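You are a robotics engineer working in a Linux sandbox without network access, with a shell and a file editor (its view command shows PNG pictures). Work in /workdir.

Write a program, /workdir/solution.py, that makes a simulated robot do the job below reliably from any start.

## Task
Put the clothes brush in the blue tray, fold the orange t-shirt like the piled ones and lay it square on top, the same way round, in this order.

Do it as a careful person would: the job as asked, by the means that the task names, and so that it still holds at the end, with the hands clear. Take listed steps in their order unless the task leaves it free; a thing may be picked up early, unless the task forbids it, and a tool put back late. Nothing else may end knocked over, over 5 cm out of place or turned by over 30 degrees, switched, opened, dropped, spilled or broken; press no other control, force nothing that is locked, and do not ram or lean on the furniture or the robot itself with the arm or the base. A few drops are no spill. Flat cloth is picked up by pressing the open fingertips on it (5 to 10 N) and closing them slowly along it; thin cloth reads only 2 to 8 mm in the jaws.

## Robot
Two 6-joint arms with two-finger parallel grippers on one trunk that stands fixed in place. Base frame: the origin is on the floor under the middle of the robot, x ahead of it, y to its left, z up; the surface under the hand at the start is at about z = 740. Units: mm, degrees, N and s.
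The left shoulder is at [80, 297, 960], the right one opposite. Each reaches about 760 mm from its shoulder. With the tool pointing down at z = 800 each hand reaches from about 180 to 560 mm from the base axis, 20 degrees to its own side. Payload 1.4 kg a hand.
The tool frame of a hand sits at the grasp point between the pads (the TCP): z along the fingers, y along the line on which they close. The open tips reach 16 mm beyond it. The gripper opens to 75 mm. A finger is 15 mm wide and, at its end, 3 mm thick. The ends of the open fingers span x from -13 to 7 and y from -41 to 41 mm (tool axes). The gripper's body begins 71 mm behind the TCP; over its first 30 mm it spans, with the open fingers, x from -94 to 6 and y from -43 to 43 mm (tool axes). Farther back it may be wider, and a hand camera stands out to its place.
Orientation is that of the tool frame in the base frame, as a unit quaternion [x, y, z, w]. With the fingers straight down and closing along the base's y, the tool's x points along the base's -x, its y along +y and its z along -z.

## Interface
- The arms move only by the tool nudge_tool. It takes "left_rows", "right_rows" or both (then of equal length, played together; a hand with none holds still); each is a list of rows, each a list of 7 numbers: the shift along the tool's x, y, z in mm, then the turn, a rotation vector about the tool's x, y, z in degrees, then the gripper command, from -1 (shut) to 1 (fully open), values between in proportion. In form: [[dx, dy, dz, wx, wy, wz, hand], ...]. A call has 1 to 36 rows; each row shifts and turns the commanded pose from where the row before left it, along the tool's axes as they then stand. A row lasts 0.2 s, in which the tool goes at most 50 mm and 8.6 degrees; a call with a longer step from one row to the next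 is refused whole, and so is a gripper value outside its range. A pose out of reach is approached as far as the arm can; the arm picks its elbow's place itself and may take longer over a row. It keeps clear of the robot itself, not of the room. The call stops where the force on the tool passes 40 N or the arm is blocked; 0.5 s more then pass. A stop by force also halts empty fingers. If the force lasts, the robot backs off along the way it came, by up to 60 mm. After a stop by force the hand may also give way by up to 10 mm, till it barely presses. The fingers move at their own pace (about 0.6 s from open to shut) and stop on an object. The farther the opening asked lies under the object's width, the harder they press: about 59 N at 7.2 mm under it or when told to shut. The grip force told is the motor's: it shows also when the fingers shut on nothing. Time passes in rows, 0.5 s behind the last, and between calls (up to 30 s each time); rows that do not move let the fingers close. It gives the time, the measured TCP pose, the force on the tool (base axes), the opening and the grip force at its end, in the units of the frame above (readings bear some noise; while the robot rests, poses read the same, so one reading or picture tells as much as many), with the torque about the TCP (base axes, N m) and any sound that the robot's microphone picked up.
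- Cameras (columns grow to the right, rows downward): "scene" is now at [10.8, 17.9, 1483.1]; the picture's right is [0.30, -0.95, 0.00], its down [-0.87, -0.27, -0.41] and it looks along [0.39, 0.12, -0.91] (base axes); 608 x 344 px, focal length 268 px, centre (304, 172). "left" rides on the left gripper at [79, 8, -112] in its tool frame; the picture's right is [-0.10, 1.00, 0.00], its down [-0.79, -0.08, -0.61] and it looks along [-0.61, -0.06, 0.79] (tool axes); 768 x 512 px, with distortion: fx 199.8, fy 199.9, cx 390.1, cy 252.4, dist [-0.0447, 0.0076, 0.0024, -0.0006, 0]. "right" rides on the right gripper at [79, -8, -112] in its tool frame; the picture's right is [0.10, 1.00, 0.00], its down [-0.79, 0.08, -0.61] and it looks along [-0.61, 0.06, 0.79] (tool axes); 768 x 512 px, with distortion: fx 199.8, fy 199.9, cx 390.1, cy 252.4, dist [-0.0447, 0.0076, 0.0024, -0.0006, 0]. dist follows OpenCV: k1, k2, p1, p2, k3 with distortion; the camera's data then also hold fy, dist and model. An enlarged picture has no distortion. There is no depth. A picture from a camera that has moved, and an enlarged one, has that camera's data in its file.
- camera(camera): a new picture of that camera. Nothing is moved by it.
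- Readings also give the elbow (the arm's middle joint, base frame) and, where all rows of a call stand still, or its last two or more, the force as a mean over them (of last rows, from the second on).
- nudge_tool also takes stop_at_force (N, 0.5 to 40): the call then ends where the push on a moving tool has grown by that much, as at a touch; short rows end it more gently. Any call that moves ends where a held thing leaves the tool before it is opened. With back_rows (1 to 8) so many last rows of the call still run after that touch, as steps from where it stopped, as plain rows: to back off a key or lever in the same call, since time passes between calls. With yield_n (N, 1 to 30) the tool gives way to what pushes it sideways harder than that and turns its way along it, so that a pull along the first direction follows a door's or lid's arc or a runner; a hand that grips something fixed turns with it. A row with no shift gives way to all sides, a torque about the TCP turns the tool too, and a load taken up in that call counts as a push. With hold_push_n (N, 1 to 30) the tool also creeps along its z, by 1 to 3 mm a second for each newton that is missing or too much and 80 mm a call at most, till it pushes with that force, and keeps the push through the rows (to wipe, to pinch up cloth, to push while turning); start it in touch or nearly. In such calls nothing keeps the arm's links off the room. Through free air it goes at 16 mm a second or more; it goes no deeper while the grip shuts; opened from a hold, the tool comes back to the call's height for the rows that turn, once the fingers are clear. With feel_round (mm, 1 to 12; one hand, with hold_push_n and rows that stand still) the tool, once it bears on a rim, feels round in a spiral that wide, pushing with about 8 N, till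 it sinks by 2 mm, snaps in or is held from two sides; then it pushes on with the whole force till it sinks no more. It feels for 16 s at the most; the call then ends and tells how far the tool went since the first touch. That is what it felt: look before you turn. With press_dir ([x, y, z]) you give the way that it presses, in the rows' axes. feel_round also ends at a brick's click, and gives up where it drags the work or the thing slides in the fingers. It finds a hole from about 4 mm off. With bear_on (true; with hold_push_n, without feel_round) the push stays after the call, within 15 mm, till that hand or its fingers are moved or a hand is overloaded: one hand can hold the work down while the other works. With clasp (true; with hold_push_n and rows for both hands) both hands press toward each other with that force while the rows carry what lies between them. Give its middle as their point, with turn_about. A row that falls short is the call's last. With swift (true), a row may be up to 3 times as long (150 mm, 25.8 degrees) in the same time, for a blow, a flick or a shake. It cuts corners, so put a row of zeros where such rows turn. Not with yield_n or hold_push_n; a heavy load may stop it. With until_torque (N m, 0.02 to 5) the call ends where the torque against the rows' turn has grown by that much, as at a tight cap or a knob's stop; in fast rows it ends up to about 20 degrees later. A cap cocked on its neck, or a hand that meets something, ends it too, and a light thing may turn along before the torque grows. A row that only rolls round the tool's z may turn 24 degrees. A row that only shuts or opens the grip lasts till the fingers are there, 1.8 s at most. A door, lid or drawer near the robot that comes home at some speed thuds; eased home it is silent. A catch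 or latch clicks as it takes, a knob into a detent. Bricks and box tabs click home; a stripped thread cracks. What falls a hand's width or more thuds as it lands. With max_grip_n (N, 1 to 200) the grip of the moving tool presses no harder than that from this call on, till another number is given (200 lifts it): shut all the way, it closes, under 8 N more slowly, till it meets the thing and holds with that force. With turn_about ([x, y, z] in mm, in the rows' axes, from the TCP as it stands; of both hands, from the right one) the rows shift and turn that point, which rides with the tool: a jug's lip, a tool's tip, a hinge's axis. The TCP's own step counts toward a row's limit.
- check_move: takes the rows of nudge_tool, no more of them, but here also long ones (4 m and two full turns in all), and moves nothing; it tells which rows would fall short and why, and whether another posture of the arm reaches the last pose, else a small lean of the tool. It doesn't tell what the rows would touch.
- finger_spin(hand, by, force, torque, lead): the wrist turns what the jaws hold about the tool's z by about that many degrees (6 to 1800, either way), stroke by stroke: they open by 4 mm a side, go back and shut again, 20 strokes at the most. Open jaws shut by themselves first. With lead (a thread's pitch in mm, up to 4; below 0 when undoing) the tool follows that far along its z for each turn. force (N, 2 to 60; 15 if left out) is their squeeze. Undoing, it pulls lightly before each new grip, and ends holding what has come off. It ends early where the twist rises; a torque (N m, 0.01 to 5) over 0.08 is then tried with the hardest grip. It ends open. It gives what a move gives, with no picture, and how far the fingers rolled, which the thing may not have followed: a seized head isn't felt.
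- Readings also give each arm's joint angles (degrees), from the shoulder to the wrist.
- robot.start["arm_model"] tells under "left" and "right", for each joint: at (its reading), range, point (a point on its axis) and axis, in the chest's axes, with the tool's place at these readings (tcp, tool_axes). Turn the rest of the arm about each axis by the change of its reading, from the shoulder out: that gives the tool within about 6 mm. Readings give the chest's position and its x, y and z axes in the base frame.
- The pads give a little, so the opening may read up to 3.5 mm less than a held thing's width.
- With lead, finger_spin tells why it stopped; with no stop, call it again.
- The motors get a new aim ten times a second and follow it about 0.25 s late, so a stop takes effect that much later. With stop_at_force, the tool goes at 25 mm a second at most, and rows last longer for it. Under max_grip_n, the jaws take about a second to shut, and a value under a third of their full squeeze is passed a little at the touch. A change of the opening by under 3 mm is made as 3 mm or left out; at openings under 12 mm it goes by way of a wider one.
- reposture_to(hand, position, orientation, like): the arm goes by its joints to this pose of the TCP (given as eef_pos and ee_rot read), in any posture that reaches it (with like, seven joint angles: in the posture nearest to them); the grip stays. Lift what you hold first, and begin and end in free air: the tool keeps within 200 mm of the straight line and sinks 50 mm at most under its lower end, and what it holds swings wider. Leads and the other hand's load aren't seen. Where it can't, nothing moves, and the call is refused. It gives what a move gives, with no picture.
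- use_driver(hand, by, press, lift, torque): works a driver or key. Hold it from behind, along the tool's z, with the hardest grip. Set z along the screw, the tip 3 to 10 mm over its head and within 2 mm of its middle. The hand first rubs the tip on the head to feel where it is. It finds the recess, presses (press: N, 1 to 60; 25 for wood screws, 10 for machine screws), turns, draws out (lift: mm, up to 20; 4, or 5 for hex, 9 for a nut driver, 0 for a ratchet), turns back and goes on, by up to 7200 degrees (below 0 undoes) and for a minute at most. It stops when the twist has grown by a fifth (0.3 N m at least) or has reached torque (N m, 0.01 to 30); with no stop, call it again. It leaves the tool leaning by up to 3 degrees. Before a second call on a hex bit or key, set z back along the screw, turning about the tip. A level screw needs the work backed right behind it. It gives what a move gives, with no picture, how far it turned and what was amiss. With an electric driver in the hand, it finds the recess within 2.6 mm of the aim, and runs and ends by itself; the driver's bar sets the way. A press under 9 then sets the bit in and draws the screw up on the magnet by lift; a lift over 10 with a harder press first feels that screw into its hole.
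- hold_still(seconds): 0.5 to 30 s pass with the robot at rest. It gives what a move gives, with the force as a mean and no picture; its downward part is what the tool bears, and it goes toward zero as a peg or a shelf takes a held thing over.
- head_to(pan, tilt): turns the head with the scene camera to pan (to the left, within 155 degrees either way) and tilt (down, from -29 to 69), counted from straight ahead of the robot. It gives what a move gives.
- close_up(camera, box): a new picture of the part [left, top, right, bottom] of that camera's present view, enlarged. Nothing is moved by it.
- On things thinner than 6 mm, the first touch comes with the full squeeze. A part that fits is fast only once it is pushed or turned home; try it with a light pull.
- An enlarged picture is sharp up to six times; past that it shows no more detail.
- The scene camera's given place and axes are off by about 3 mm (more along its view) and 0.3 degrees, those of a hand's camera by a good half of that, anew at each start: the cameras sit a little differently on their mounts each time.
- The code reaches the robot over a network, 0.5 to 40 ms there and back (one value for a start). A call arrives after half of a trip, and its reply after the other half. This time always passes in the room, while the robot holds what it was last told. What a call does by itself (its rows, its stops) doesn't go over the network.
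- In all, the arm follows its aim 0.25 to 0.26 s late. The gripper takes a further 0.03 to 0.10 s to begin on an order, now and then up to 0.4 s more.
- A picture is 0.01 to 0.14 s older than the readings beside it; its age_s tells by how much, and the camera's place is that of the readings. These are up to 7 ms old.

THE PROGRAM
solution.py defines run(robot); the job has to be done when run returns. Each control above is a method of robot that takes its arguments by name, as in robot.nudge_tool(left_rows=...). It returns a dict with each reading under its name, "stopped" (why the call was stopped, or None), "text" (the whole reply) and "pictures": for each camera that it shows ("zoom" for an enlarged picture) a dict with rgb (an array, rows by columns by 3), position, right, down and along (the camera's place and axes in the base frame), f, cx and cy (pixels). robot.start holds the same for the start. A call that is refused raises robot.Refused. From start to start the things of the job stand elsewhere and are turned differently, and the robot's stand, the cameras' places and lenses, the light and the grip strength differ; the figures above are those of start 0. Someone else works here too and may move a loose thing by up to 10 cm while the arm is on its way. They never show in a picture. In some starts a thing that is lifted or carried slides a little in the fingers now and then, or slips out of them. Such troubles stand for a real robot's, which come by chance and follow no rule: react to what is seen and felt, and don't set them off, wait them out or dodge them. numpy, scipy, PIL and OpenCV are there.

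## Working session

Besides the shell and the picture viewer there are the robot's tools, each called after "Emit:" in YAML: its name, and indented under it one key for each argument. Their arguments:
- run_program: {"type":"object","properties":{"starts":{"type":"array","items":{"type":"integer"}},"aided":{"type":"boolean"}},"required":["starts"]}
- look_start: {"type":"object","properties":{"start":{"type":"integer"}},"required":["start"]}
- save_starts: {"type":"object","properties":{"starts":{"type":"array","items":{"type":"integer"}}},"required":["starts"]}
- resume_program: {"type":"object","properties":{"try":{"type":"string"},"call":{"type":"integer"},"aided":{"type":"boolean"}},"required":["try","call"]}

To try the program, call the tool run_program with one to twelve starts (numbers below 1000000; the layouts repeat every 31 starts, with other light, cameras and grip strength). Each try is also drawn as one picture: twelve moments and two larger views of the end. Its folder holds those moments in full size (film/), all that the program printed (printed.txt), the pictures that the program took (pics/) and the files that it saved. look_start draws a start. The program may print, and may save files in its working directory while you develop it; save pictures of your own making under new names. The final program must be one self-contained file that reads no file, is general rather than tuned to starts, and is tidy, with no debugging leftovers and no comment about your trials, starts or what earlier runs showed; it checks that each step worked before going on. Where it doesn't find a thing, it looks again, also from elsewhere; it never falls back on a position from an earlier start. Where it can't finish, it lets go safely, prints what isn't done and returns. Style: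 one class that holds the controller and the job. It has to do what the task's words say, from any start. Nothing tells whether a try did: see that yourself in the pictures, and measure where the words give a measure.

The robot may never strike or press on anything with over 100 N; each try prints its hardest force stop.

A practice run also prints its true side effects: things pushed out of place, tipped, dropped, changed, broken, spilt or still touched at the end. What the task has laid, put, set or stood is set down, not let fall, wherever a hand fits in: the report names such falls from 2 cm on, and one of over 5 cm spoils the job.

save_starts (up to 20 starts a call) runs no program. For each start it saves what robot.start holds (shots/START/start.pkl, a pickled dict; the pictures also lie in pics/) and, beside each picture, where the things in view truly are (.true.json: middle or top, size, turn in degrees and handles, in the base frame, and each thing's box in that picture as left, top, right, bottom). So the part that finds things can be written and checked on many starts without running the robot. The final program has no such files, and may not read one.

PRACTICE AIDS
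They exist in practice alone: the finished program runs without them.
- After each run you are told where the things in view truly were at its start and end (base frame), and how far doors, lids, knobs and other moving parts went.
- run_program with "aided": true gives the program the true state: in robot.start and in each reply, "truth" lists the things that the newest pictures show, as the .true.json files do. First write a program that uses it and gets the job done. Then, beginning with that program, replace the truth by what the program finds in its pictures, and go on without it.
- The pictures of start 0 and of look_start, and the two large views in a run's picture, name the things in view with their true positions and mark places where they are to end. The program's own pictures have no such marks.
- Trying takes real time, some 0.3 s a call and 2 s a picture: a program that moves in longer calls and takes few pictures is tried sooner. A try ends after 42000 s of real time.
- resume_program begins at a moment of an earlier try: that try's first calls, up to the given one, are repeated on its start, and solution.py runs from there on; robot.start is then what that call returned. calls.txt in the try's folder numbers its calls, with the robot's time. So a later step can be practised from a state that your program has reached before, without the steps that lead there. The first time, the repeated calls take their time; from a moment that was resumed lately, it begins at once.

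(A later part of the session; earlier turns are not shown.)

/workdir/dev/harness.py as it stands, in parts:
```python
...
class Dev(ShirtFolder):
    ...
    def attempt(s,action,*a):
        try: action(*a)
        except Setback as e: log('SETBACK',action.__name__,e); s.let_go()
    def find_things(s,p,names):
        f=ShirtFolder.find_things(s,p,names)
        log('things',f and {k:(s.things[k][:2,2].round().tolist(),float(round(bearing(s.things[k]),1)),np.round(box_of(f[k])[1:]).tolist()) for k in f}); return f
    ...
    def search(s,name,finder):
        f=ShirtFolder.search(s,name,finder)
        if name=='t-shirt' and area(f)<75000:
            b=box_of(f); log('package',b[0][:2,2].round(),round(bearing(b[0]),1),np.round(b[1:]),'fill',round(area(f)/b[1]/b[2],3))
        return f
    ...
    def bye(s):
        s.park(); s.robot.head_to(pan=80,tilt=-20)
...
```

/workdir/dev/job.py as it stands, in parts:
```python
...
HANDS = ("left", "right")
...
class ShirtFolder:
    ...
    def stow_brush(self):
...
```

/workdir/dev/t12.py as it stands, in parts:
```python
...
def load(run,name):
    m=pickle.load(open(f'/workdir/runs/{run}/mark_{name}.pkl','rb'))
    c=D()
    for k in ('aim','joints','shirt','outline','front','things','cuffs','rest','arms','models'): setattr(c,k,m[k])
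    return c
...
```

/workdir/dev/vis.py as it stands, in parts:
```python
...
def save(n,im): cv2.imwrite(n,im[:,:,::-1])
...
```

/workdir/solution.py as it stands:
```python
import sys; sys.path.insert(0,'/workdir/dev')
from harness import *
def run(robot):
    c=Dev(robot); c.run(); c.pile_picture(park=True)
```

```bash
cd /workdir/dev; cp job.py ../solution.py; python fin.py 066; cp t.png u.png; python hf2.py 066; python - <<'E'
from PIL import Image
a,b=Image.open('u.png'),Image.open('t.png').crop((0,0,460,182)); W=Image.new('RGB',(a.size[0]+460,a.size[1])); W.paste(a,(0,0)); W.paste(b,(a.size[0],0)); W.save('t.png')
E
for n in 801 802 804; do echo == $n; grep -E "^cal" ../runs/066_start$n/log.txt; sed -n '/MARK strip/,/MARK half/p' ../runs/066_start$n/log.txt | grep -v park | sed -e 's/  */ /g; s/ z\[[^]]*\]//g'; done
```

```text
[481.1 131.3  43.1] [8.1 5.1 1.9]
== 801
cal left 0.98 [0, 292, 165, 186, 300] [0.1, -0.5, -0.4, -1.0, 1.2, 0.8] [-5.0, -6.0, 0.0]
cal right 1.0 [193, 237, 207, 251, 233] [0.7, -0.1, 0.0, 4.7, 2.0, -1.8] [18.0, -0.0, -4.0]
MARK strip 81
82 [171.9/820] pinch | l [258 164 744] F[0 1 8] w36.0 | r [249 3 747] F[-2 -2 7] w36.0
sight left [254. 163.] [ 1. -4.]
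sight right [244. 1.] [-5. -2.]
86 [174.5/854] pinch | l [254 160 745] F[0 1 7] w36.0 | r [238 -5 746] F[-2 -1 9] w36.0
87 [177.6/895] gather | l [261 158 745] F[2 1 5] w3.5 | r [242 -3 746] F[0 0 6] w3.2
88 [181.4/943] lay_hem_on_collar | l [260 159 981] F[-1 0 -2] w3.5 | r [250 -2 981] F[ 0 -1 -3] w3.2
89 [185.6/991] lay_hem_on_collar | l [563 147 778] F[-7 0 1] w3.5 | r [553 -10 784] F[-7 -3 0] w3.2
90 [186.6/1007] lay_hem_on_collar | l [577 147 770] F[-8 1 1] w3.5 | r [569 -15 774] F[-6 -3 1] w3.2
91 [188.9/1041] release | l [567 164 854] F[-1 -1 -2] w24.4 | r [555 -42 851] F[ 5 3 -2] w25.2
package [492. 73.] -3.2 [245. 207.] fill 0.927
MARK half 93
== 802
cal left 0.96 [0, 279, 167, 179, 338] [-0.7, -0.7, -0.4, 0.8, -0.9, -1.2] [0.0, -6.0, -5.0]
cal right 1.0 [262, 236, 216, 240, 234] [0.6, 0.1, 0.4, 4.8, 0.9, 2.9] [20.0, -0.0, -0.0]
MARK strip 81
82 [169.5/781] pinch | l [263 162 742] F[-1 1 4] w36.0 | r [251 24 752] F[ 0 -2 8] w36.0
sight left [262. 160.] [ 1. -5.]
sight right [248. 20.] [-7. -3.]
86 [172.2/814] pinch | l [261 158 742] F[0 0 6] w36.0 | r [240 14 751] F[-1 -2 9] w36.0
87 [179.1/914] gather | l [263 157 742] F[0 0 5] w3.1 | r [243 15 751] F[ 0 -2 8] w7.4
88 [182.9/960] lay_hem_on_collar | l [266 155 981] F[ 1 0 -2] w3.1 | r [253 16 978] F[ 0 0 -2] w3.4
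89 [187.2/1014] lay_hem_on_collar | l [554 143 778] F[-8 0 0] w3.1 | r [544 6 782] F[-2 -1 1] w3.4
90 [188.1/1030] lay_hem_on_collar | l [572 141 770] F[-4 0 1] w3.1 | r [560 4 771] F[-5 -2 1] w3.4
91 [195.5/1135] release | l [562 157 856] F[-3 0 -1] w25.1 | r [548 -25 851] F[ 1 2 -2] w24.5
package [487. 77.] -3.8 [240. 195.] fill 0.9
MARK half 93
== 804
cal left 1.0 [165, 284, 176, 218, 266] [-0.5, -0.2, -0.5, 1.2, -1.1, -1.4] [6.0, 0.0, -1.0]
cal right 0.99 [220, 280, 207, 263, 216] [0.4, -0.5, 0.6, 1.9, 1.7, 1.4] [13.0, 1.0, 3.0]
MARK strip 81
82 [167.0/757] pinch | l [253 148 744] F[-1 2 8] w35.8 | r [248 7 750] F[-2 -1 10] w35.9
sight left [249. 147.] [-1. -2.]
sight right [244. 3.] [-4. -3.]
86 [169.6/790] pinch | l [247 147 744] F[-1 1 8] w35.8 | r [241 -3 750] F[0 0 9] w35.9
87 [177.6/886] gather | l [251 146 744] F[1 0 5] w4.1 | r [245 0 750] F[ 1 -2 6] w2.5
88 [181.4/934] lay_hem_on_collar | l [256 144 980] F[ 0 2 -3] w4.0 | r [248 0 979] F[ 0 0 -3] w2.4
89 [185.6/979] lay_hem_on_collar | l [567 140 778] F[-8 1 0] w4.0 | r [559 -3 779] F[-8 -4 0] w2.4
90 [186.5/992] lay_hem_on_collar | l [576 138 769] F[-4 0 1] w4.0 | r [575 -7 771] F[-7 -3 0] w2.4
91 [189.7/1035] release | l [565 153 855] F[ 0 1 -1] w25.0 | r [566 -36 854] F[-3 0 -2] w25.4
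package [491. 74.] -4.3 [246. 213.] fill 0.911
MARK half 93
```

View /workdir/dev/t.png

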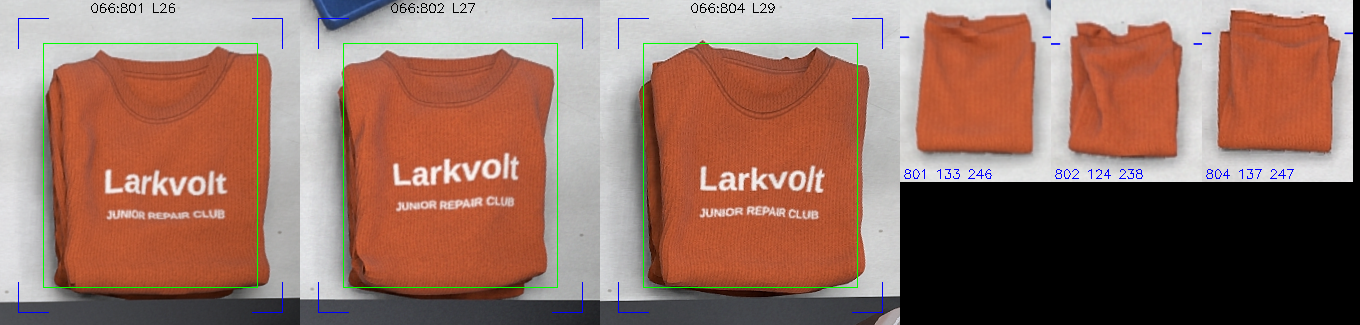

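```bash
cd /workdir; cat > solution.py <<'E'
import sys; sys.path.insert(0,'/workdir/dev')
from harness import *
class R:
    def __init__(s,r):
        s.r=r; s.Refused=r.Refused; s.start={**pickle.load(open('/workdir/shots/1/start.pkl','rb')),**r.start}
    def __getattr__(s,n): return getattr(s.r,n)
def run(robot):
    c=Dev(R(robot)); c.astray.update(HANDS)
    c.search("tray or pile", lambda p: c.find_things(p, ("tray", "pile")))
    for h in HANDS: c.attempt(c.calibrate,h)
    c.stow_brush(); c.bye()
E
```

```text
(no output)
```

Emit:
resume_program:
  try: "063_start776"
  call: 33

```text
start 776: the program ran to its end; ended at 122 s after 42 calls; force stops 0; side effects: none; picture: runs/067_start776/film.png
truly, at the start (base frame, mm): clothes brush middle [270.0, -142.0, 757.0], turned -10.0 degrees; tee tray top [542.0, -237.0, 744.0], turned -95.0 degrees; orange t-shirt middle [454.0, 190.0, 742.0], its own corners (two of the hem, then the upper outer ends) [[204.0, -5.0, 742.0], [185.0, 359.0, 743.0], [567.0, 471.0, 743.0], [595.0, -77.0, 743.0]], the middle of its top edge [678.0, 202.0, 742.0], 100% lying open; folded club shirt middle [310.0, -307.0, 771.0], turned -86.0 degrees; folded club shirt middle [311.0, -313.0, 750.0], turned -89.0 degrees; paper tape roll middle [224.0, 510.0, 752.0], turned -90.0 degrees; blue tray middle [542.0, -237.0, 751.0], turned -95.0 degrees
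truly, at the end (base frame, mm): clothes brush middle [541.0, -233.0, 761.0], turned 86.0 degrees; tee tray top [542.0, -237.0, 744.0], turned -95.0 degrees; orange t-shirt middle [454.0, 190.0, 742.0], its own corners (two of the hem, then the upper outer ends) [[204.0, -5.0, 742.0], [185.0, 359.0, 743.0], [567.0, 471.0, 743.0], [595.0, -77.0, 743.0]], the middle of its top edge [678.0, 202.0, 742.0], 100% lying open; paper tape roll middle [224.0, 510.0, 752.0], turned -90.0 degrees; remote middle [249.0, -670.0, 749.0], turned -10.0 degrees; preamp middle [389.0, -680.0, 751.0], turned -98.0 degrees; mailer left inner wall middle [306.0, -791.0, 741.0], turned to 0.0 degrees (shut 90.0, open 0.0); folded club shirt middle [310.0, -307.0, 771.0], turned -86.0 degrees; folded club shirt middle [311.0, -313.0, 750.0], turned -89.0 degrees; mailer left wall top middle [306.0, -825.0, 741.0], turned to 0.0 degrees (shut 90.0, open 0.0); mailer left outer wall middle [306.0, -860.0, 741.0], turned to -0.0 degrees (shut 90.0, open 0.0); badge carton middle [614.0, -470.0, 770.0], turned -90.0 degrees; mailer left front ear middle [217.0, -869.0, 741.0], turned to -0.0 degrees (shut 90.0, open 0.0); mailer left back ear middle [395.0, -869.0, 741.0], turned to 0.0 degrees (shut 90.0, open 0.0); mailer left lid wing middle [486.0, -880.0, 741.0], turned to 0.0 degrees (shut 90.0, open 0.0)
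truly, parts that move: mailer left inner wall turns from 90 (shut) to 0 (open) degrees: 0 at the start, 0 to 0 on the way, 0 at the end; mailer left lid wing turns from 90 (shut) to 0 (open) degrees: 0 at the start, 0 to 0 on the way, 0 at the end; mailer left back ear turns from 90 (shut) to 0 (open) degrees: 0 at the start, 0 to 0 on the way, 0 at the end; mailer left outer wall turns from 90 (shut) to 0 (open) degrees: -0 at the start, -0 to -0 on the way, -0 at the end; mailer left front ear turns from 90 (shut) to 0 (open) degrees: -0 at the start, -0 to -0 on the way, -0 at the end; room door lever turns from 0 (shut) to 40 (open) degrees: -0 at the start, -0 to -0 on the way, -0 at the end; mailer left wall top turns from 90 (shut) to 0 (open) degrees: 0 at the start, 0 to 0 on the way, 0 at the end
```

```bash
cd /workdir; cp dev/job.py solution.py; d=$(ls -d runs/* | tail -1); echo $d; grep -vE "calibrate|park" $d/log.txt | sed -e 's/  */ /g' | cut -c1-170
```

```text
runs/067_start776
things {'tray': ([543.0, -234.0], 85.2, [186.0, 104.0]), 'pile': ([308.0, -311.0], 4.8, [243.0, 210.0])}
cal left 0.96 [146, 288, 180, 188, 230] [-0.9, -0.4, -0.5, 3.3, -0.4, 1.4] [7.0, -4.0, -7.0]
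cal right 0.99 [266, 252, 211, 256, 184] [0.8, -0.9, -0.1, -1.5, 0.1, -2.3] [-1.0, 1.0, -2.0]
things {'brush': ([230.0, -165.0], -9.3, [93.0, 40.0]), 'tray': ([543.0, -234.0], 85.1, [186.0, 104.0]), 'pile': ([308.0, -311.0], 4.8, [243.0, 210.0])}
31 [100.3/45] move_brush | r [ 230 -163 794] z[-0.02 0.01 -1. ] F[2 0 2] w75.0
33 [102.4/48] move_brush | r [ 231 -162 747] z[-0.02 0.01 -1. ] F[0 0 2] w75.0
34 [104.0/50] move_brush | r [ 231 -162 747] z[-0.01 0.01 -1. ] F[2 1 3] w39.1
35 [105.7/53] move_brush | r [ 231 -167 811] z[ 0. -0. -1.] F[ 0 0 -6] w39.4
36 [109.1/57] move_brush | r [ 543 -216 821] z[ 0.01 -0. -1. ] F[-6 -1 -1] w39.1
38 [111.3/61] move_brush | r [ 552 -216 780] z[ 0.05 -0.01 -1. ] F[-1 1 9] w39.1
39 [113.8/64] release | r [ 542 -221 837] z[-0.01 -0.02 -1. ] F[-7 -1 -3] w54.2
things {'brush': ([546.0, -232.0], 87.4, [123.0, 45.0]), 'tray': ([542.0, -234.0], 85.1, [186.0, 103.0]), 'pile': ([309.0, -311.0], 4.7, [243.0, 210.0])}
```

```bash
cd /workdir; cmp dev/job.py solution.py && echo same; wc -l solution.py; ls; ls dev | head -100
```

```text
same
1064 solution.py
dev
pics
runs
shots
solution.py
start0
__pycache__
cal1.py
cal2.py
cal3.py
cal4.py
cal5.py
cal6.py
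cal7.py
cal8.py
cd.py
col.py
colfit.py
colmodel.pkl
colmodel_mir.pkl
colq.pkl
core.py
core_old.py
crop.py
dry.py
e1.py
e2.py
e3.py
ed.py
ev.py
ev2.py
exp.py
exp1.py
exp2.py
fin.py
full.py
fw.py
harness.py
hf.py
hf2.py
hk.py
job.py
job_v1.py
job_v10.py
job_v11.py
job_v12.py
job_v13.py
job_v2.py
job_v3.py
job_v4.py
job_v5.py
job_v6.py
job_v7.py
job_v8.py
job_v9.py
kin.py
lg.sh
lib.py
m0.png
m16.png
m24.png
m8.png
meas.py
mkpk.py
mont.py
mp.py
multi.sh
off.py
pk.pkl
pk.py
row.py
seq.py
steps.py
summ.py
t.png
t1.png
t1.py
t10.py
t11.py
t12.py
t13.py
t14.py
t15.py
t16.py
t2.py
t3.py
t4.py
t5.py
t6.py
t7.py
t8.py
t9.py
t_hk.png
tmp
tmp_tray.py
u.png
vis.py
```

```bash
cd /workdir; sed -n 1,420p solution.py
```

```text
"""Puts the clothes brush in the tray, folds the t-shirt and lays it on the pile.

First each hand looks at the flat shirt, which tells how far its arm is from where the motors read it.
The shirt lies face down. Its sides are folded in and its hem is laid on its collar. The package is then
turned round on the table, picked up by its fold and laid on the pile, which turns it face up.
Lengths are in mm and angles in degrees, save the joints' angles. Places on the shirt are (u, v):
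u runs from the middle of the hem to the collar, v to the left of that line.
"""
import re
from itertools import takewhile

import cv2
import numpy as np
from scipy.spatial import cKDTree
from scipy.spatial.transform import Rotation

HANDS = ("left", "right")
UP = np.array([0.0, 0.0, 1.0])
TABLE = 740.0
PILE_TOP = TABLE + 41
BRUSH_SIZE, TRAY_SIZE, FOLDED_SIZE = (124, 40), (185, 95), (244, 215)
HEM_LINE, SLEEVE_LINE = 96, 117  # how far from the shirt's middle its sides are turned over
MAP_X, MAP_Y = (150, 880), (-680, 700)
HIDDEN = 190  # the chest hides the table up to this x
VIEWS = ((0, 60), (-20, 55), (20, 55), (0, 48))
# From over these places each hand looks at the flat shirt, to learn how far it is from where it is read.
LOOKOUTS = {"left": ((310, 400, 900), (540, 380, 900), (560, 40, 900), (420, -250, 980), (300, 40, 900)),
            "right": ((330, -330, 900), (520, -330, 1000), (520, -60, 900), (400, 100, 900), (300, -100, 900))}

TIP = np.array([-3.0, 0.0, 16.0])
JOINTS = [0, 1, 3, 4, 5, 6]
STIFFNESS = np.array([80.0, 80.0, 80.0, 20.0, 20.0, 20.0])
# How wrong an arm's model may be: the joints' zeros, their gains (degrees a radian) and the TCP at the start.
DOUBTS = np.array([1.0, 1.0, 1.0, 3.0, 3.0, 3.0] + [0.3, 0.9, 0.3, 0.3, 0.2, 0.2] + [4.0] * 3)
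# Balls that wrap an arm at the joint angles UPRIGHT: link, then x, y, z from the shoulder, then radius.
UPRIGHT = np.radians([0, 0, 90, 90, 90, 0])
BALLS = np.array([[1, 20, 0, 0, 58], [1, 20, 0, 120, 42], [1, 15, 0, 241, 57], [2, 44, 36, 315, 52],
                  [2, 44, -36, 315, 52], [2, 116, 0, 328, 40], [2, 166, 0, 328, 38], [2, 214, 0, 332, 42],
                  [3, 265, 0, 317, 52], [3, 326, 0, 255, 43], [4, 270, 0, 255, 35], [5, 267, 0, 225, 33],
                  [5, 130, 0, 202, 10], [5, 170, 0, 200, 3], [5, 225, 0, 84, 18], [5, 219, 38, 140, 4],
                  [5, 219, -38, 140, 4], [5, 308, 32, 140, 7], [5, 308, -32, 140, 7]], float)
# The corners of a gripper's body and camera, in its tool frame.
CORNERS = np.array([[6, 43, -71], [6, -43, -71], [-94, 43, -71], [-94, -43, -71],
                    [104, 20, -100], [104, -20, -100], [75, 20, -88], [75, -20, -88]], float)


def unit(v):
    return np.asarray(v, float) / np.linalg.norm(v)


def at_height(p, z):
    return np.array([p[0], p[1], z], float)


def heading(d):
    return np.degrees(np.arctan2(d[1], d[0]))


def toward(degrees):
    return np.array([np.cos(np.radians(degrees)), np.sin(np.radians(degrees))])


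def wrapped(degrees, period=360):
    return (degrees + period / 2) % period - period / 2


def turn(axis, degrees):
    return Rotation.from_rotvec(unit(axis) * np.radians(degrees)).as_matrix()


def lean(direction, degrees):
    """The rotation that swings downward fingers out in this level direction."""
    return turn([direction[1], -direction[0], 0.0], degrees)


def facing(yaw, tilt=0.0):
    """Fingers down, closing across the heading yaw, and swung out along it by tilt."""
    return lean(toward(yaw), tilt) @ turn(UP, yaw) @ np.diag([-1.0, 1.0, -1.0])


def rotvec(matrix):
    return Rotation.from_matrix(matrix).as_rotvec()


def swing(a, b):
    """The angle between two orientations."""
    return np.degrees(np.linalg.norm(rotvec(a.T @ b)))


def blend(a, b, share):
    return a @ Rotation.from_rotvec(rotvec(a.T @ b) * share).as_matrix()


def frame(origin, degrees):
    """A frame on the table, as a 3 x 3 matrix."""
    return np.array([[*toward(degrees), 0], [*toward(degrees + 90), 0], [*origin, 1]]).T


def placed(f, points):
    return np.asarray(points, float) @ f[:2, :2].T + f[:2, 2]


def local(f, points):
    return (np.asarray(points, float) - f[:2, 2]) @ f[:2, :2]


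def bearing(f):
    return heading(f[:2, 0])


def spaced(course, shares):
    """The points at these shares of the length of a course, whose points begin with x, y and z."""
    course = np.array(course, float)
    way = np.r_[0, np.cumsum(np.linalg.norm(np.diff(course[:, :3], axis=0), axis=1))]
    return [[np.interp(s * way[-1], way, column) for column in course.T] for s in shares]


def drape(hang, friction=0.4):
    """The way that lays hanging cloth of this length down flat, as pairs of the share of the way and the height.

    What still hangs forms a catenary, kept taut by the friction of what already lies.
    """
    lying = np.linspace(1, hang - 15, 30)
    pull, free = friction * lying, hang - lying
    return zip((lying + pull * np.arcsinh(free / pull)) / hang, np.hypot(free, pull) - pull)


def orange(red, green, blue):
    return (green < 0.62 * red) & (blue < 0.46 * red) & (red > 0.15)


def brown(red, green, blue):
    return (green > 0.6 * red) & (green < 0.86 * red) & (blue < 0.72 * red) & (red > 0.12) & (red < 0.7)


def bluish(red, green, blue):
    return (blue > 1.45 * red) & (blue > 1.2 * green) & (blue > 0.1)


def whitish(*colours):
    return (np.min(colours, 0) > 0.35) & (np.min(colours, 0) > 0.7 * np.max(colours, 0))


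def outlines(mask, least):
    """The outlines of the patches in a view from above, as points on the table."""
    mask = cv2.morphologyEx(mask.astype(np.uint8), cv2.MORPH_OPEN, np.ones((5, 5), np.uint8))
    found = cv2.findContours(mask, cv2.RETR_EXTERNAL, cv2.CHAIN_APPROX_NONE)[0]
    return [c[:, 0, ::-1] + np.array([MAP_X[0], MAP_Y[0]], float) for c in found if cv2.contourArea(c) > least]


def filled(outline):
    mask = np.zeros((MAP_X[1] - MAP_X[0], MAP_Y[1] - MAP_Y[0]), np.uint8)
    return cv2.fillPoly(mask, [np.round(outline - [MAP_X[0], MAP_Y[0]])[:, ::-1].astype(np.int32)], 1)


def area(outline):
    return cv2.contourArea(outline.astype(np.float32))


def box_of(outline, along=None):
    """The tightest rectangle: its frame, length and width. It runs nearest to along, or else the long way."""
    centre, size, angle = cv2.minAreaRect(outline.astype(np.float32))
    if along is None:
        along = wrapped(angle + 90 * (size[0] < size[1]), 180)
    f = frame(centre, along + wrapped(angle - along, 90))
    return (f, *np.ptp(local(f, outline), axis=0))


def unseen(outline, length):
    """How much the chest hides of the near end of a thing of this length."""
    return max(length - box_of(outline)[1], 0.0) if outline[:, 0].min() < HIDDEN + 5 else 0.0


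def outermost(outline, direction, inset):
    """The point farthest in this direction that lies at least inset inside the outline."""
    inside = np.argwhere(cv2.distanceTransform(filled(outline), cv2.DIST_L2, 5) >= inset) + [MAP_X[0], MAP_Y[0]]
    return inside[np.argmax(inside @ direction)].astype(float)


def normals(outline):
    along = np.roll(outline, -6, 0) - np.roll(outline, 6, 0)
    return np.c_[-along[:, 1], along[:, 0]] / (np.linalg.norm(along, axis=1)[:, None] + 1e-9)


def register(old, new, motion):
    """Refines the rigid motion that takes the unchanged stretches of the old outline onto the new one."""
    tree, old_normals, new_normals = cKDTree(new), normals(old), normals(new)
    for limit in np.r_[np.linspace(40, 4, 20), [4] * 5]:
        points = placed(motion, old)
        distance, nearest = tree.query(points)
        alike = np.sum(old_normals @ motion[:2, :2].T * new_normals[nearest], 1) > 0.9
        use = (distance < limit) & alike & (points[:, 0] > 195)
        if use.sum() < 30:
            break
        centre, normal = points[use].mean(0), new_normals[nearest[use]]
        arm = points[use] - centre
        slope = np.c_[normal, (arm[:, 0] * normal[:, 1] - arm[:, 1] * normal[:, 0]) / 200]
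        gap = np.sum((new[nearest[use]] - points[use]) * normal, 1)
        step = np.linalg.solve(slope.T @ slope + 2 * np.eye(3), slope.T @ gap)
        motion = frame(centre + step[:2], np.degrees(step[2] / 200)) @ frame(-centre, 0) @ motion
    return motion


class Halt(Exception):
    """The job cannot be finished."""


class Setback(Exception):
    """One attempt at a step has failed."""


class ShirtFolder:
    def __init__(self, robot):
        self.robot, self.state = robot, robot.start
        self.models = {h: self.read_arm(robot.start["arm_model"][h], robot.start["chest position"]) for h in HANDS}
        self.arms = dict(self.models)  # the models are the arms as they are read; these become the true ones
        self.aim, self.joints, self.astray, self.gap = {}, {}, set(), dict.fromkeys(HANDS, 75.0)
        self.view = self.scene = self.shirt = self.outline = self.cuffs = self.front = None
        self.things = {}
        for hand in HANDS:
            self.read_pose(hand)
        self.rest = {h: self.solve({h: (np.array([310.0, side * 560.0, 945.0]), facing(side * 35, 10))}, self.joints)[h]
                     for h, side in zip(HANDS, (1, -1))}

    # ------------------------------------------------------------------ kinematics

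    def read_arm(self, model, chest):
        axes = np.array([unit(model["axis"][j]) for j in JOINTS])
        limits = np.radians(np.array(model["range"])[JOINTS] + [4.0, -4.0])
        limits[2, 0] = np.radians(34.0)
        arm = dict(zero=np.radians(np.array(model["at"])[JOINTS]), offset=0.0, gain=1.0, limits=limits, axes=axes,
                   cross=np.array([np.cross(np.eye(3), a) for a in axes]),
                   points=np.array(model["point"])[JOINTS] + chest, tcp=np.array(model["tcp"]) + chest,
                   tool=Rotation.from_matrix(np.array(model["tool_axes"]).T).as_matrix())
        rot, shift = (a[0, BALLS[:, 0].astype(int)] for a in self.links(arm, UPRIGHT))
        arm["balls"] = np.einsum("bji,bj->bi", rot, BALLS[:, 1:4] + at_height(arm["points"][0], chest[2]) - shift)
        return arm

    def amended(self, hand, errors):
        """The arm whose model has these errors, listed as in DOUBTS."""
        model = self.models[hand]
        arm = dict(model, offset=np.radians(errors[:6]), gain=1 + np.radians(errors[6:12]))
        shift = model["tcp"] + errors[12:] - self.tool(arm, model["zero"])[0][0]
        return dict(arm, points=model["points"] + shift, tcp=model["tcp"] + shift)

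    def shoulder(self, hand):
        return self.arms[hand]["points"][0, :2]

    @staticmethod
    def links(arm, q):
        """How each link is turned and shifted against the arm's model, for a batch of joint sets."""
        angles = (np.atleast_2d(q) - arm["zero"]) * arm["gain"] + arm["offset"]
        rots, shifts = [np.tile(np.eye(3), (len(angles), 1, 1))], [np.zeros((len(angles), 3))]
        for k, point, angle in zip(arm["cross"], arm["points"], angles.T[..., None, None]):
            rots.append(rots[-1] @ (np.eye(3) + np.sin(angle) * k + (1 - np.cos(angle)) * (k @ k)))
            shifts.append(shifts[-1] + (rots[-2] - rots[-1]) @ point)
        return np.stack(rots[1:], 1), np.stack(shifts[1:], 1)

    def tool(self, arm, q):
        """TCP and tool axes, for a batch of joint sets."""
        rot, shift = self.links(arm, q)
        return rot[:, 5] @ arm["tcp"] + shift[:, 5], rot[:, 5] @ arm["tool"]

    def balls(self, hand, q):
        """The centres of the balls that wrap the arm, for a batch of joint sets."""
        rot, shift = (a[:, BALLS[:, 0].astype(int)] for a in self.links(self.models[hand], q))
        return np.einsum("nbij,bj->nbi", rot, self.models[hand]["balls"]) + shift

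    def pose(self, hand, q):
        """Fingertip place and tool axes at these joints."""
        (tcp,), (rot,) = self.tool(self.arms[hand], q)
        return tcp + rot @ TIP, rot

    def misreading(self, hand, arm, q):
        """The rotation and shift that take the hand from where it is read at these joints to where this arm has it."""
        (tcp,), (rot,) = self.tool(arm, q)
        (read_tcp,), (read_rot,) = self.tool(self.models[hand], q)
        return rot @ read_rot.T, tcp - rot @ read_rot.T @ read_tcp

    def pressing(self, hand, q, force):
        """The joint aim that makes the soft arm press straight down with this force."""
        arm = self.arms[hand]
        rot, shift = self.links(arm, q)
        tcp = rot[:, 5] @ arm["tcp"] + shift[:, 5]
        lever = tcp[:, None] - np.einsum("nlij,lj->nli", rot, arm["points"]) - shift
        rise = np.cross(np.einsum("nlij,lj->nli", rot, arm["axes"]), lever)[..., 2]
        return q - (force * rise / 1000 / STIFFNESS).reshape(np.shape(q))

    def pressed(self, joints, force):
        return {h: self.pressing(h, q, force) for h, q in joints.items()}

    @staticmethod
    def room(shapes):
        """How far the balls are from the other arm's, and from the robot's body."""
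        radii = BALLS[:, 4]
        apart = np.linalg.norm(shapes["left"][:, :, None] - shapes["right"][:, None], axis=-1) - radii[:, None] - radii
        gaps = [apart.reshape(len(apart), -1) - 16]
        for centres in shapes.values():
            x, y, z = np.broadcast_to(centres, (len(apart),) + centres.shape[1:])[:, 8:].transpose(2, 0, 1)
            ahead, above = x - 164, z - 861
            chest = np.hypot(np.maximum(ahead, 0), np.maximum(above, 0)) + np.minimum(np.maximum(ahead, above), 0)
            shoulder = np.sqrt((x - 64) ** 2 + (np.abs(y) - 299) ** 2 + np.maximum(z - 1017, 0) ** 2) - 60
            gaps += [chest - radii[8:] - 12, shoulder - radii[8:] - 14]
        return np.concatenate(gaps, 1)

    def ground(self, points):
        """The height of the table under these points, with the pile and the tray on it."""
        height = np.full(points.shape[:-1], TABLE)
        for name, size in (("pile", FOLDED_SIZE), ("tray", TRAY_SIZE)):
            if name in self.things:
                beyond = (np.abs(local(self.things[name], points[..., :2])) - np.array(size) / 2).max(-1)
                height = np.maximum(height, PILE_TOP - np.maximum(beyond - 15, 0))
        return height

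    def solve(self, goals, start, force=0.0, level=False, margin=0.0):
        """Joints that bring each hand's fingertips to its goal, with the tool turned as near to the wish as can be.

        With level, both fingertips stay at one height; with force, the arm also keeps clear while it presses.
        """
        hands = list(goals)
        before = q = np.concatenate([start[h] for h in hands])
        low, high = np.concatenate([self.arms[h]["limits"] for h in hands]).T
        idle = {h: self.balls(h, start[h]) for h in HANDS}

        def misfit(batch):
            shapes, pressed = dict(idle), dict(idle)
            terms = [0.3 * (batch - before), 300 * (batch - np.clip(batch, low, high))]
            for i, hand in enumerate(hands):
                joints = batch[:, 6 * i:6 * i + 6]
                (tcp, rot), shapes[hand] = self.tool(self.arms[hand], joints), self.balls(hand, joints)
                corners = tcp[:, None] + CORNERS @ rot.transpose(0, 2, 1)
                terms += [tcp + rot @ TIP - goals[hand][0], 6.0 * rotvec(rot @ goals[hand][1].T),
                          np.minimum(corners[..., 2] - TABLE - 1.3 * (self.ground(corners) - TABLE) - 10, 0)]
                if level:
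                    terms.append(100.0 * rot[:, 2:, 1])
                if force:
                    pressed[hand] = self.balls(hand, self.pressing(hand, joints, force))
            terms += [np.minimum(self.room(s) - margin, 0) for s in ((shapes, pressed) if force else (shapes,))]
            return np.concatenate(terms, 1)

        probe, damping = np.vstack([np.zeros(len(q)), 1e-5 * np.eye(len(q))]), 1.0
        terms = misfit(q + probe)
        for count in range(60):
            slope = (terms[1:] - terms[0]) / 1e-5
            step = -np.linalg.solve(slope @ slope.T + damping * np.eye(len(q)), slope @ terms[0])
            step *= min(1.0, 0.3 / max(np.abs(step).max(), 1e-9))
            trial = misfit(q + step + probe)
            slack = 40.0 if damping <= 1.0 and count < 25 else 0.0
            if trial[0] @ trial[0] < terms[0] @ terms[0] + slack:
                q, terms, damping = q + step, trial, max(damping / 4, 1.0)
            else:
                damping *= 8
            if np.abs(step).max() < 1e-3:
                break
        return {h: q[6 * i:6 * i + 6] for i, h in enumerate(hands)}

    def reach(self, goals, **limits):
        """Joints for these goals, sought for each arm alone from a posture in the middle of its ranges."""
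        alone = {}
        for hand, goal in goals.items():
            arm = self.arms[hand]
            pan = heading(goal[0] - arm["points"][0]) - heading(arm["points"][3] - arm["points"][0])
            seed = np.r_[arm["zero"][0] + np.radians(pan) * arm["axes"][0, 2], np.radians([45, 85, 40, 90, 0])]
            alone.update(self.solve({hand: goal}, {**self.rest, hand: seed}, **limits))
        return self.solve(goals, alone, **limits) if len(goals) > 1 else alone

    def plan(self, waypoints, start=None, **limits):
        """Joint sets along a list of goals."""
        now, steps = {**self.joints, **(start or {})}, []
        for goals in waypoints:
            steps.append(self.solve(goals, now, **limits))
            now.update(steps[-1])
        return steps

    def transit(self, target, clear=TABLE + 120):
        """Joint sets that lead to the target by a way that keeps the fingers high."""
        shares, ways = np.linspace(0, 1, 41), {}
        for hand, q in target.items():
            tcp, rot = self.tool(self.arms[hand], self.joints[hand] + shares[:, None] * (q - self.joints[hand]))
            tips = tcp + rot @ TIP
            straight = tips[0] + shares[:, None] * (tips[-1] - tips[0])
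            tips[:, :2] = np.where(straight[:, :1] > tips[:, :1], straight[:, :2], tips[:, :2])
            cones = [tips[i, 2] + np.linalg.norm(tips[:, :2] - tips[i, :2], axis=1) for i in (0, -1)]
            tips[:, 2] = np.maximum(straight[:, 2], np.minimum(clear, np.minimum(*cones)))
            ways[hand] = (tips, rot)
        effort = np.max([np.maximum(np.linalg.norm(np.diff(t, axis=0), axis=1) / 42,
                                    np.linalg.norm(rotvec(r[:-1].transpose(0, 2, 1) @ r[1:]), axis=1) / 0.125)
                         for t, r in ways.values()], axis=0)
        picks = np.nonzero(np.diff(np.floor(np.r_[0, np.cumsum(effort)])))[0] + 1
        waypoints = [{h: (t[i], r[i]) for h, (t, r) in ways.items()} for i in picks if i < 40]
        return self.plan(waypoints, margin=8.0) + [target]

    def tilt_for(self, hand, spot, least=0.0):
        """How far the fingers must swing out for the arm to reach this spot on the table."""
        return float(np.clip((np.linalg.norm(spot - self.shoulder(hand)) - 440) / 5.2, least, 42))

    # ------------------------------------------------------------------ motion

    def read_joints(self, hand):
        return np.radians(np.array(self.state[hand + "_joint angles"])[JOINTS])

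    def read_pose(self, hand):
        self.aim[hand] = (np.array(self.state[hand + "_eef_pos"], float),
                          Rotation.from_quat(self.state[hand + "_ee_rot"]).as_matrix())
        self.joints[hand] = self.read_joints(hand)

    def read_tip(self, hand):
        return self.pose(hand, self.read_joints(hand))[0]

    def shortfall(self):
        """By how much each soft arm now rests off its aim."""
        return {h: np.clip(self.pose(h, self.joints[h])[0] - self.read_tip(h), -15, 15) for h in HANDS}

    def rows_for(self, steps, gaps):
        """The rows of nudge_tool for these joint sets and openings, and what is commanded after each row."""
        aim, rows, ends = dict(self.aim), {h: [] for h in steps[0]}, []
        for step, gap in zip(steps, gaps):
            goal = {h: [a[0] for a in self.tool(self.models[h], q)] for h, q in step.items()}
            parts = max(max(np.linalg.norm(p - aim[h][0]) / 49, np.linalg.norm(rotvec(aim[h][1].T @ r)) / 0.148)
                        for h, (p, r) in goal.items())
```

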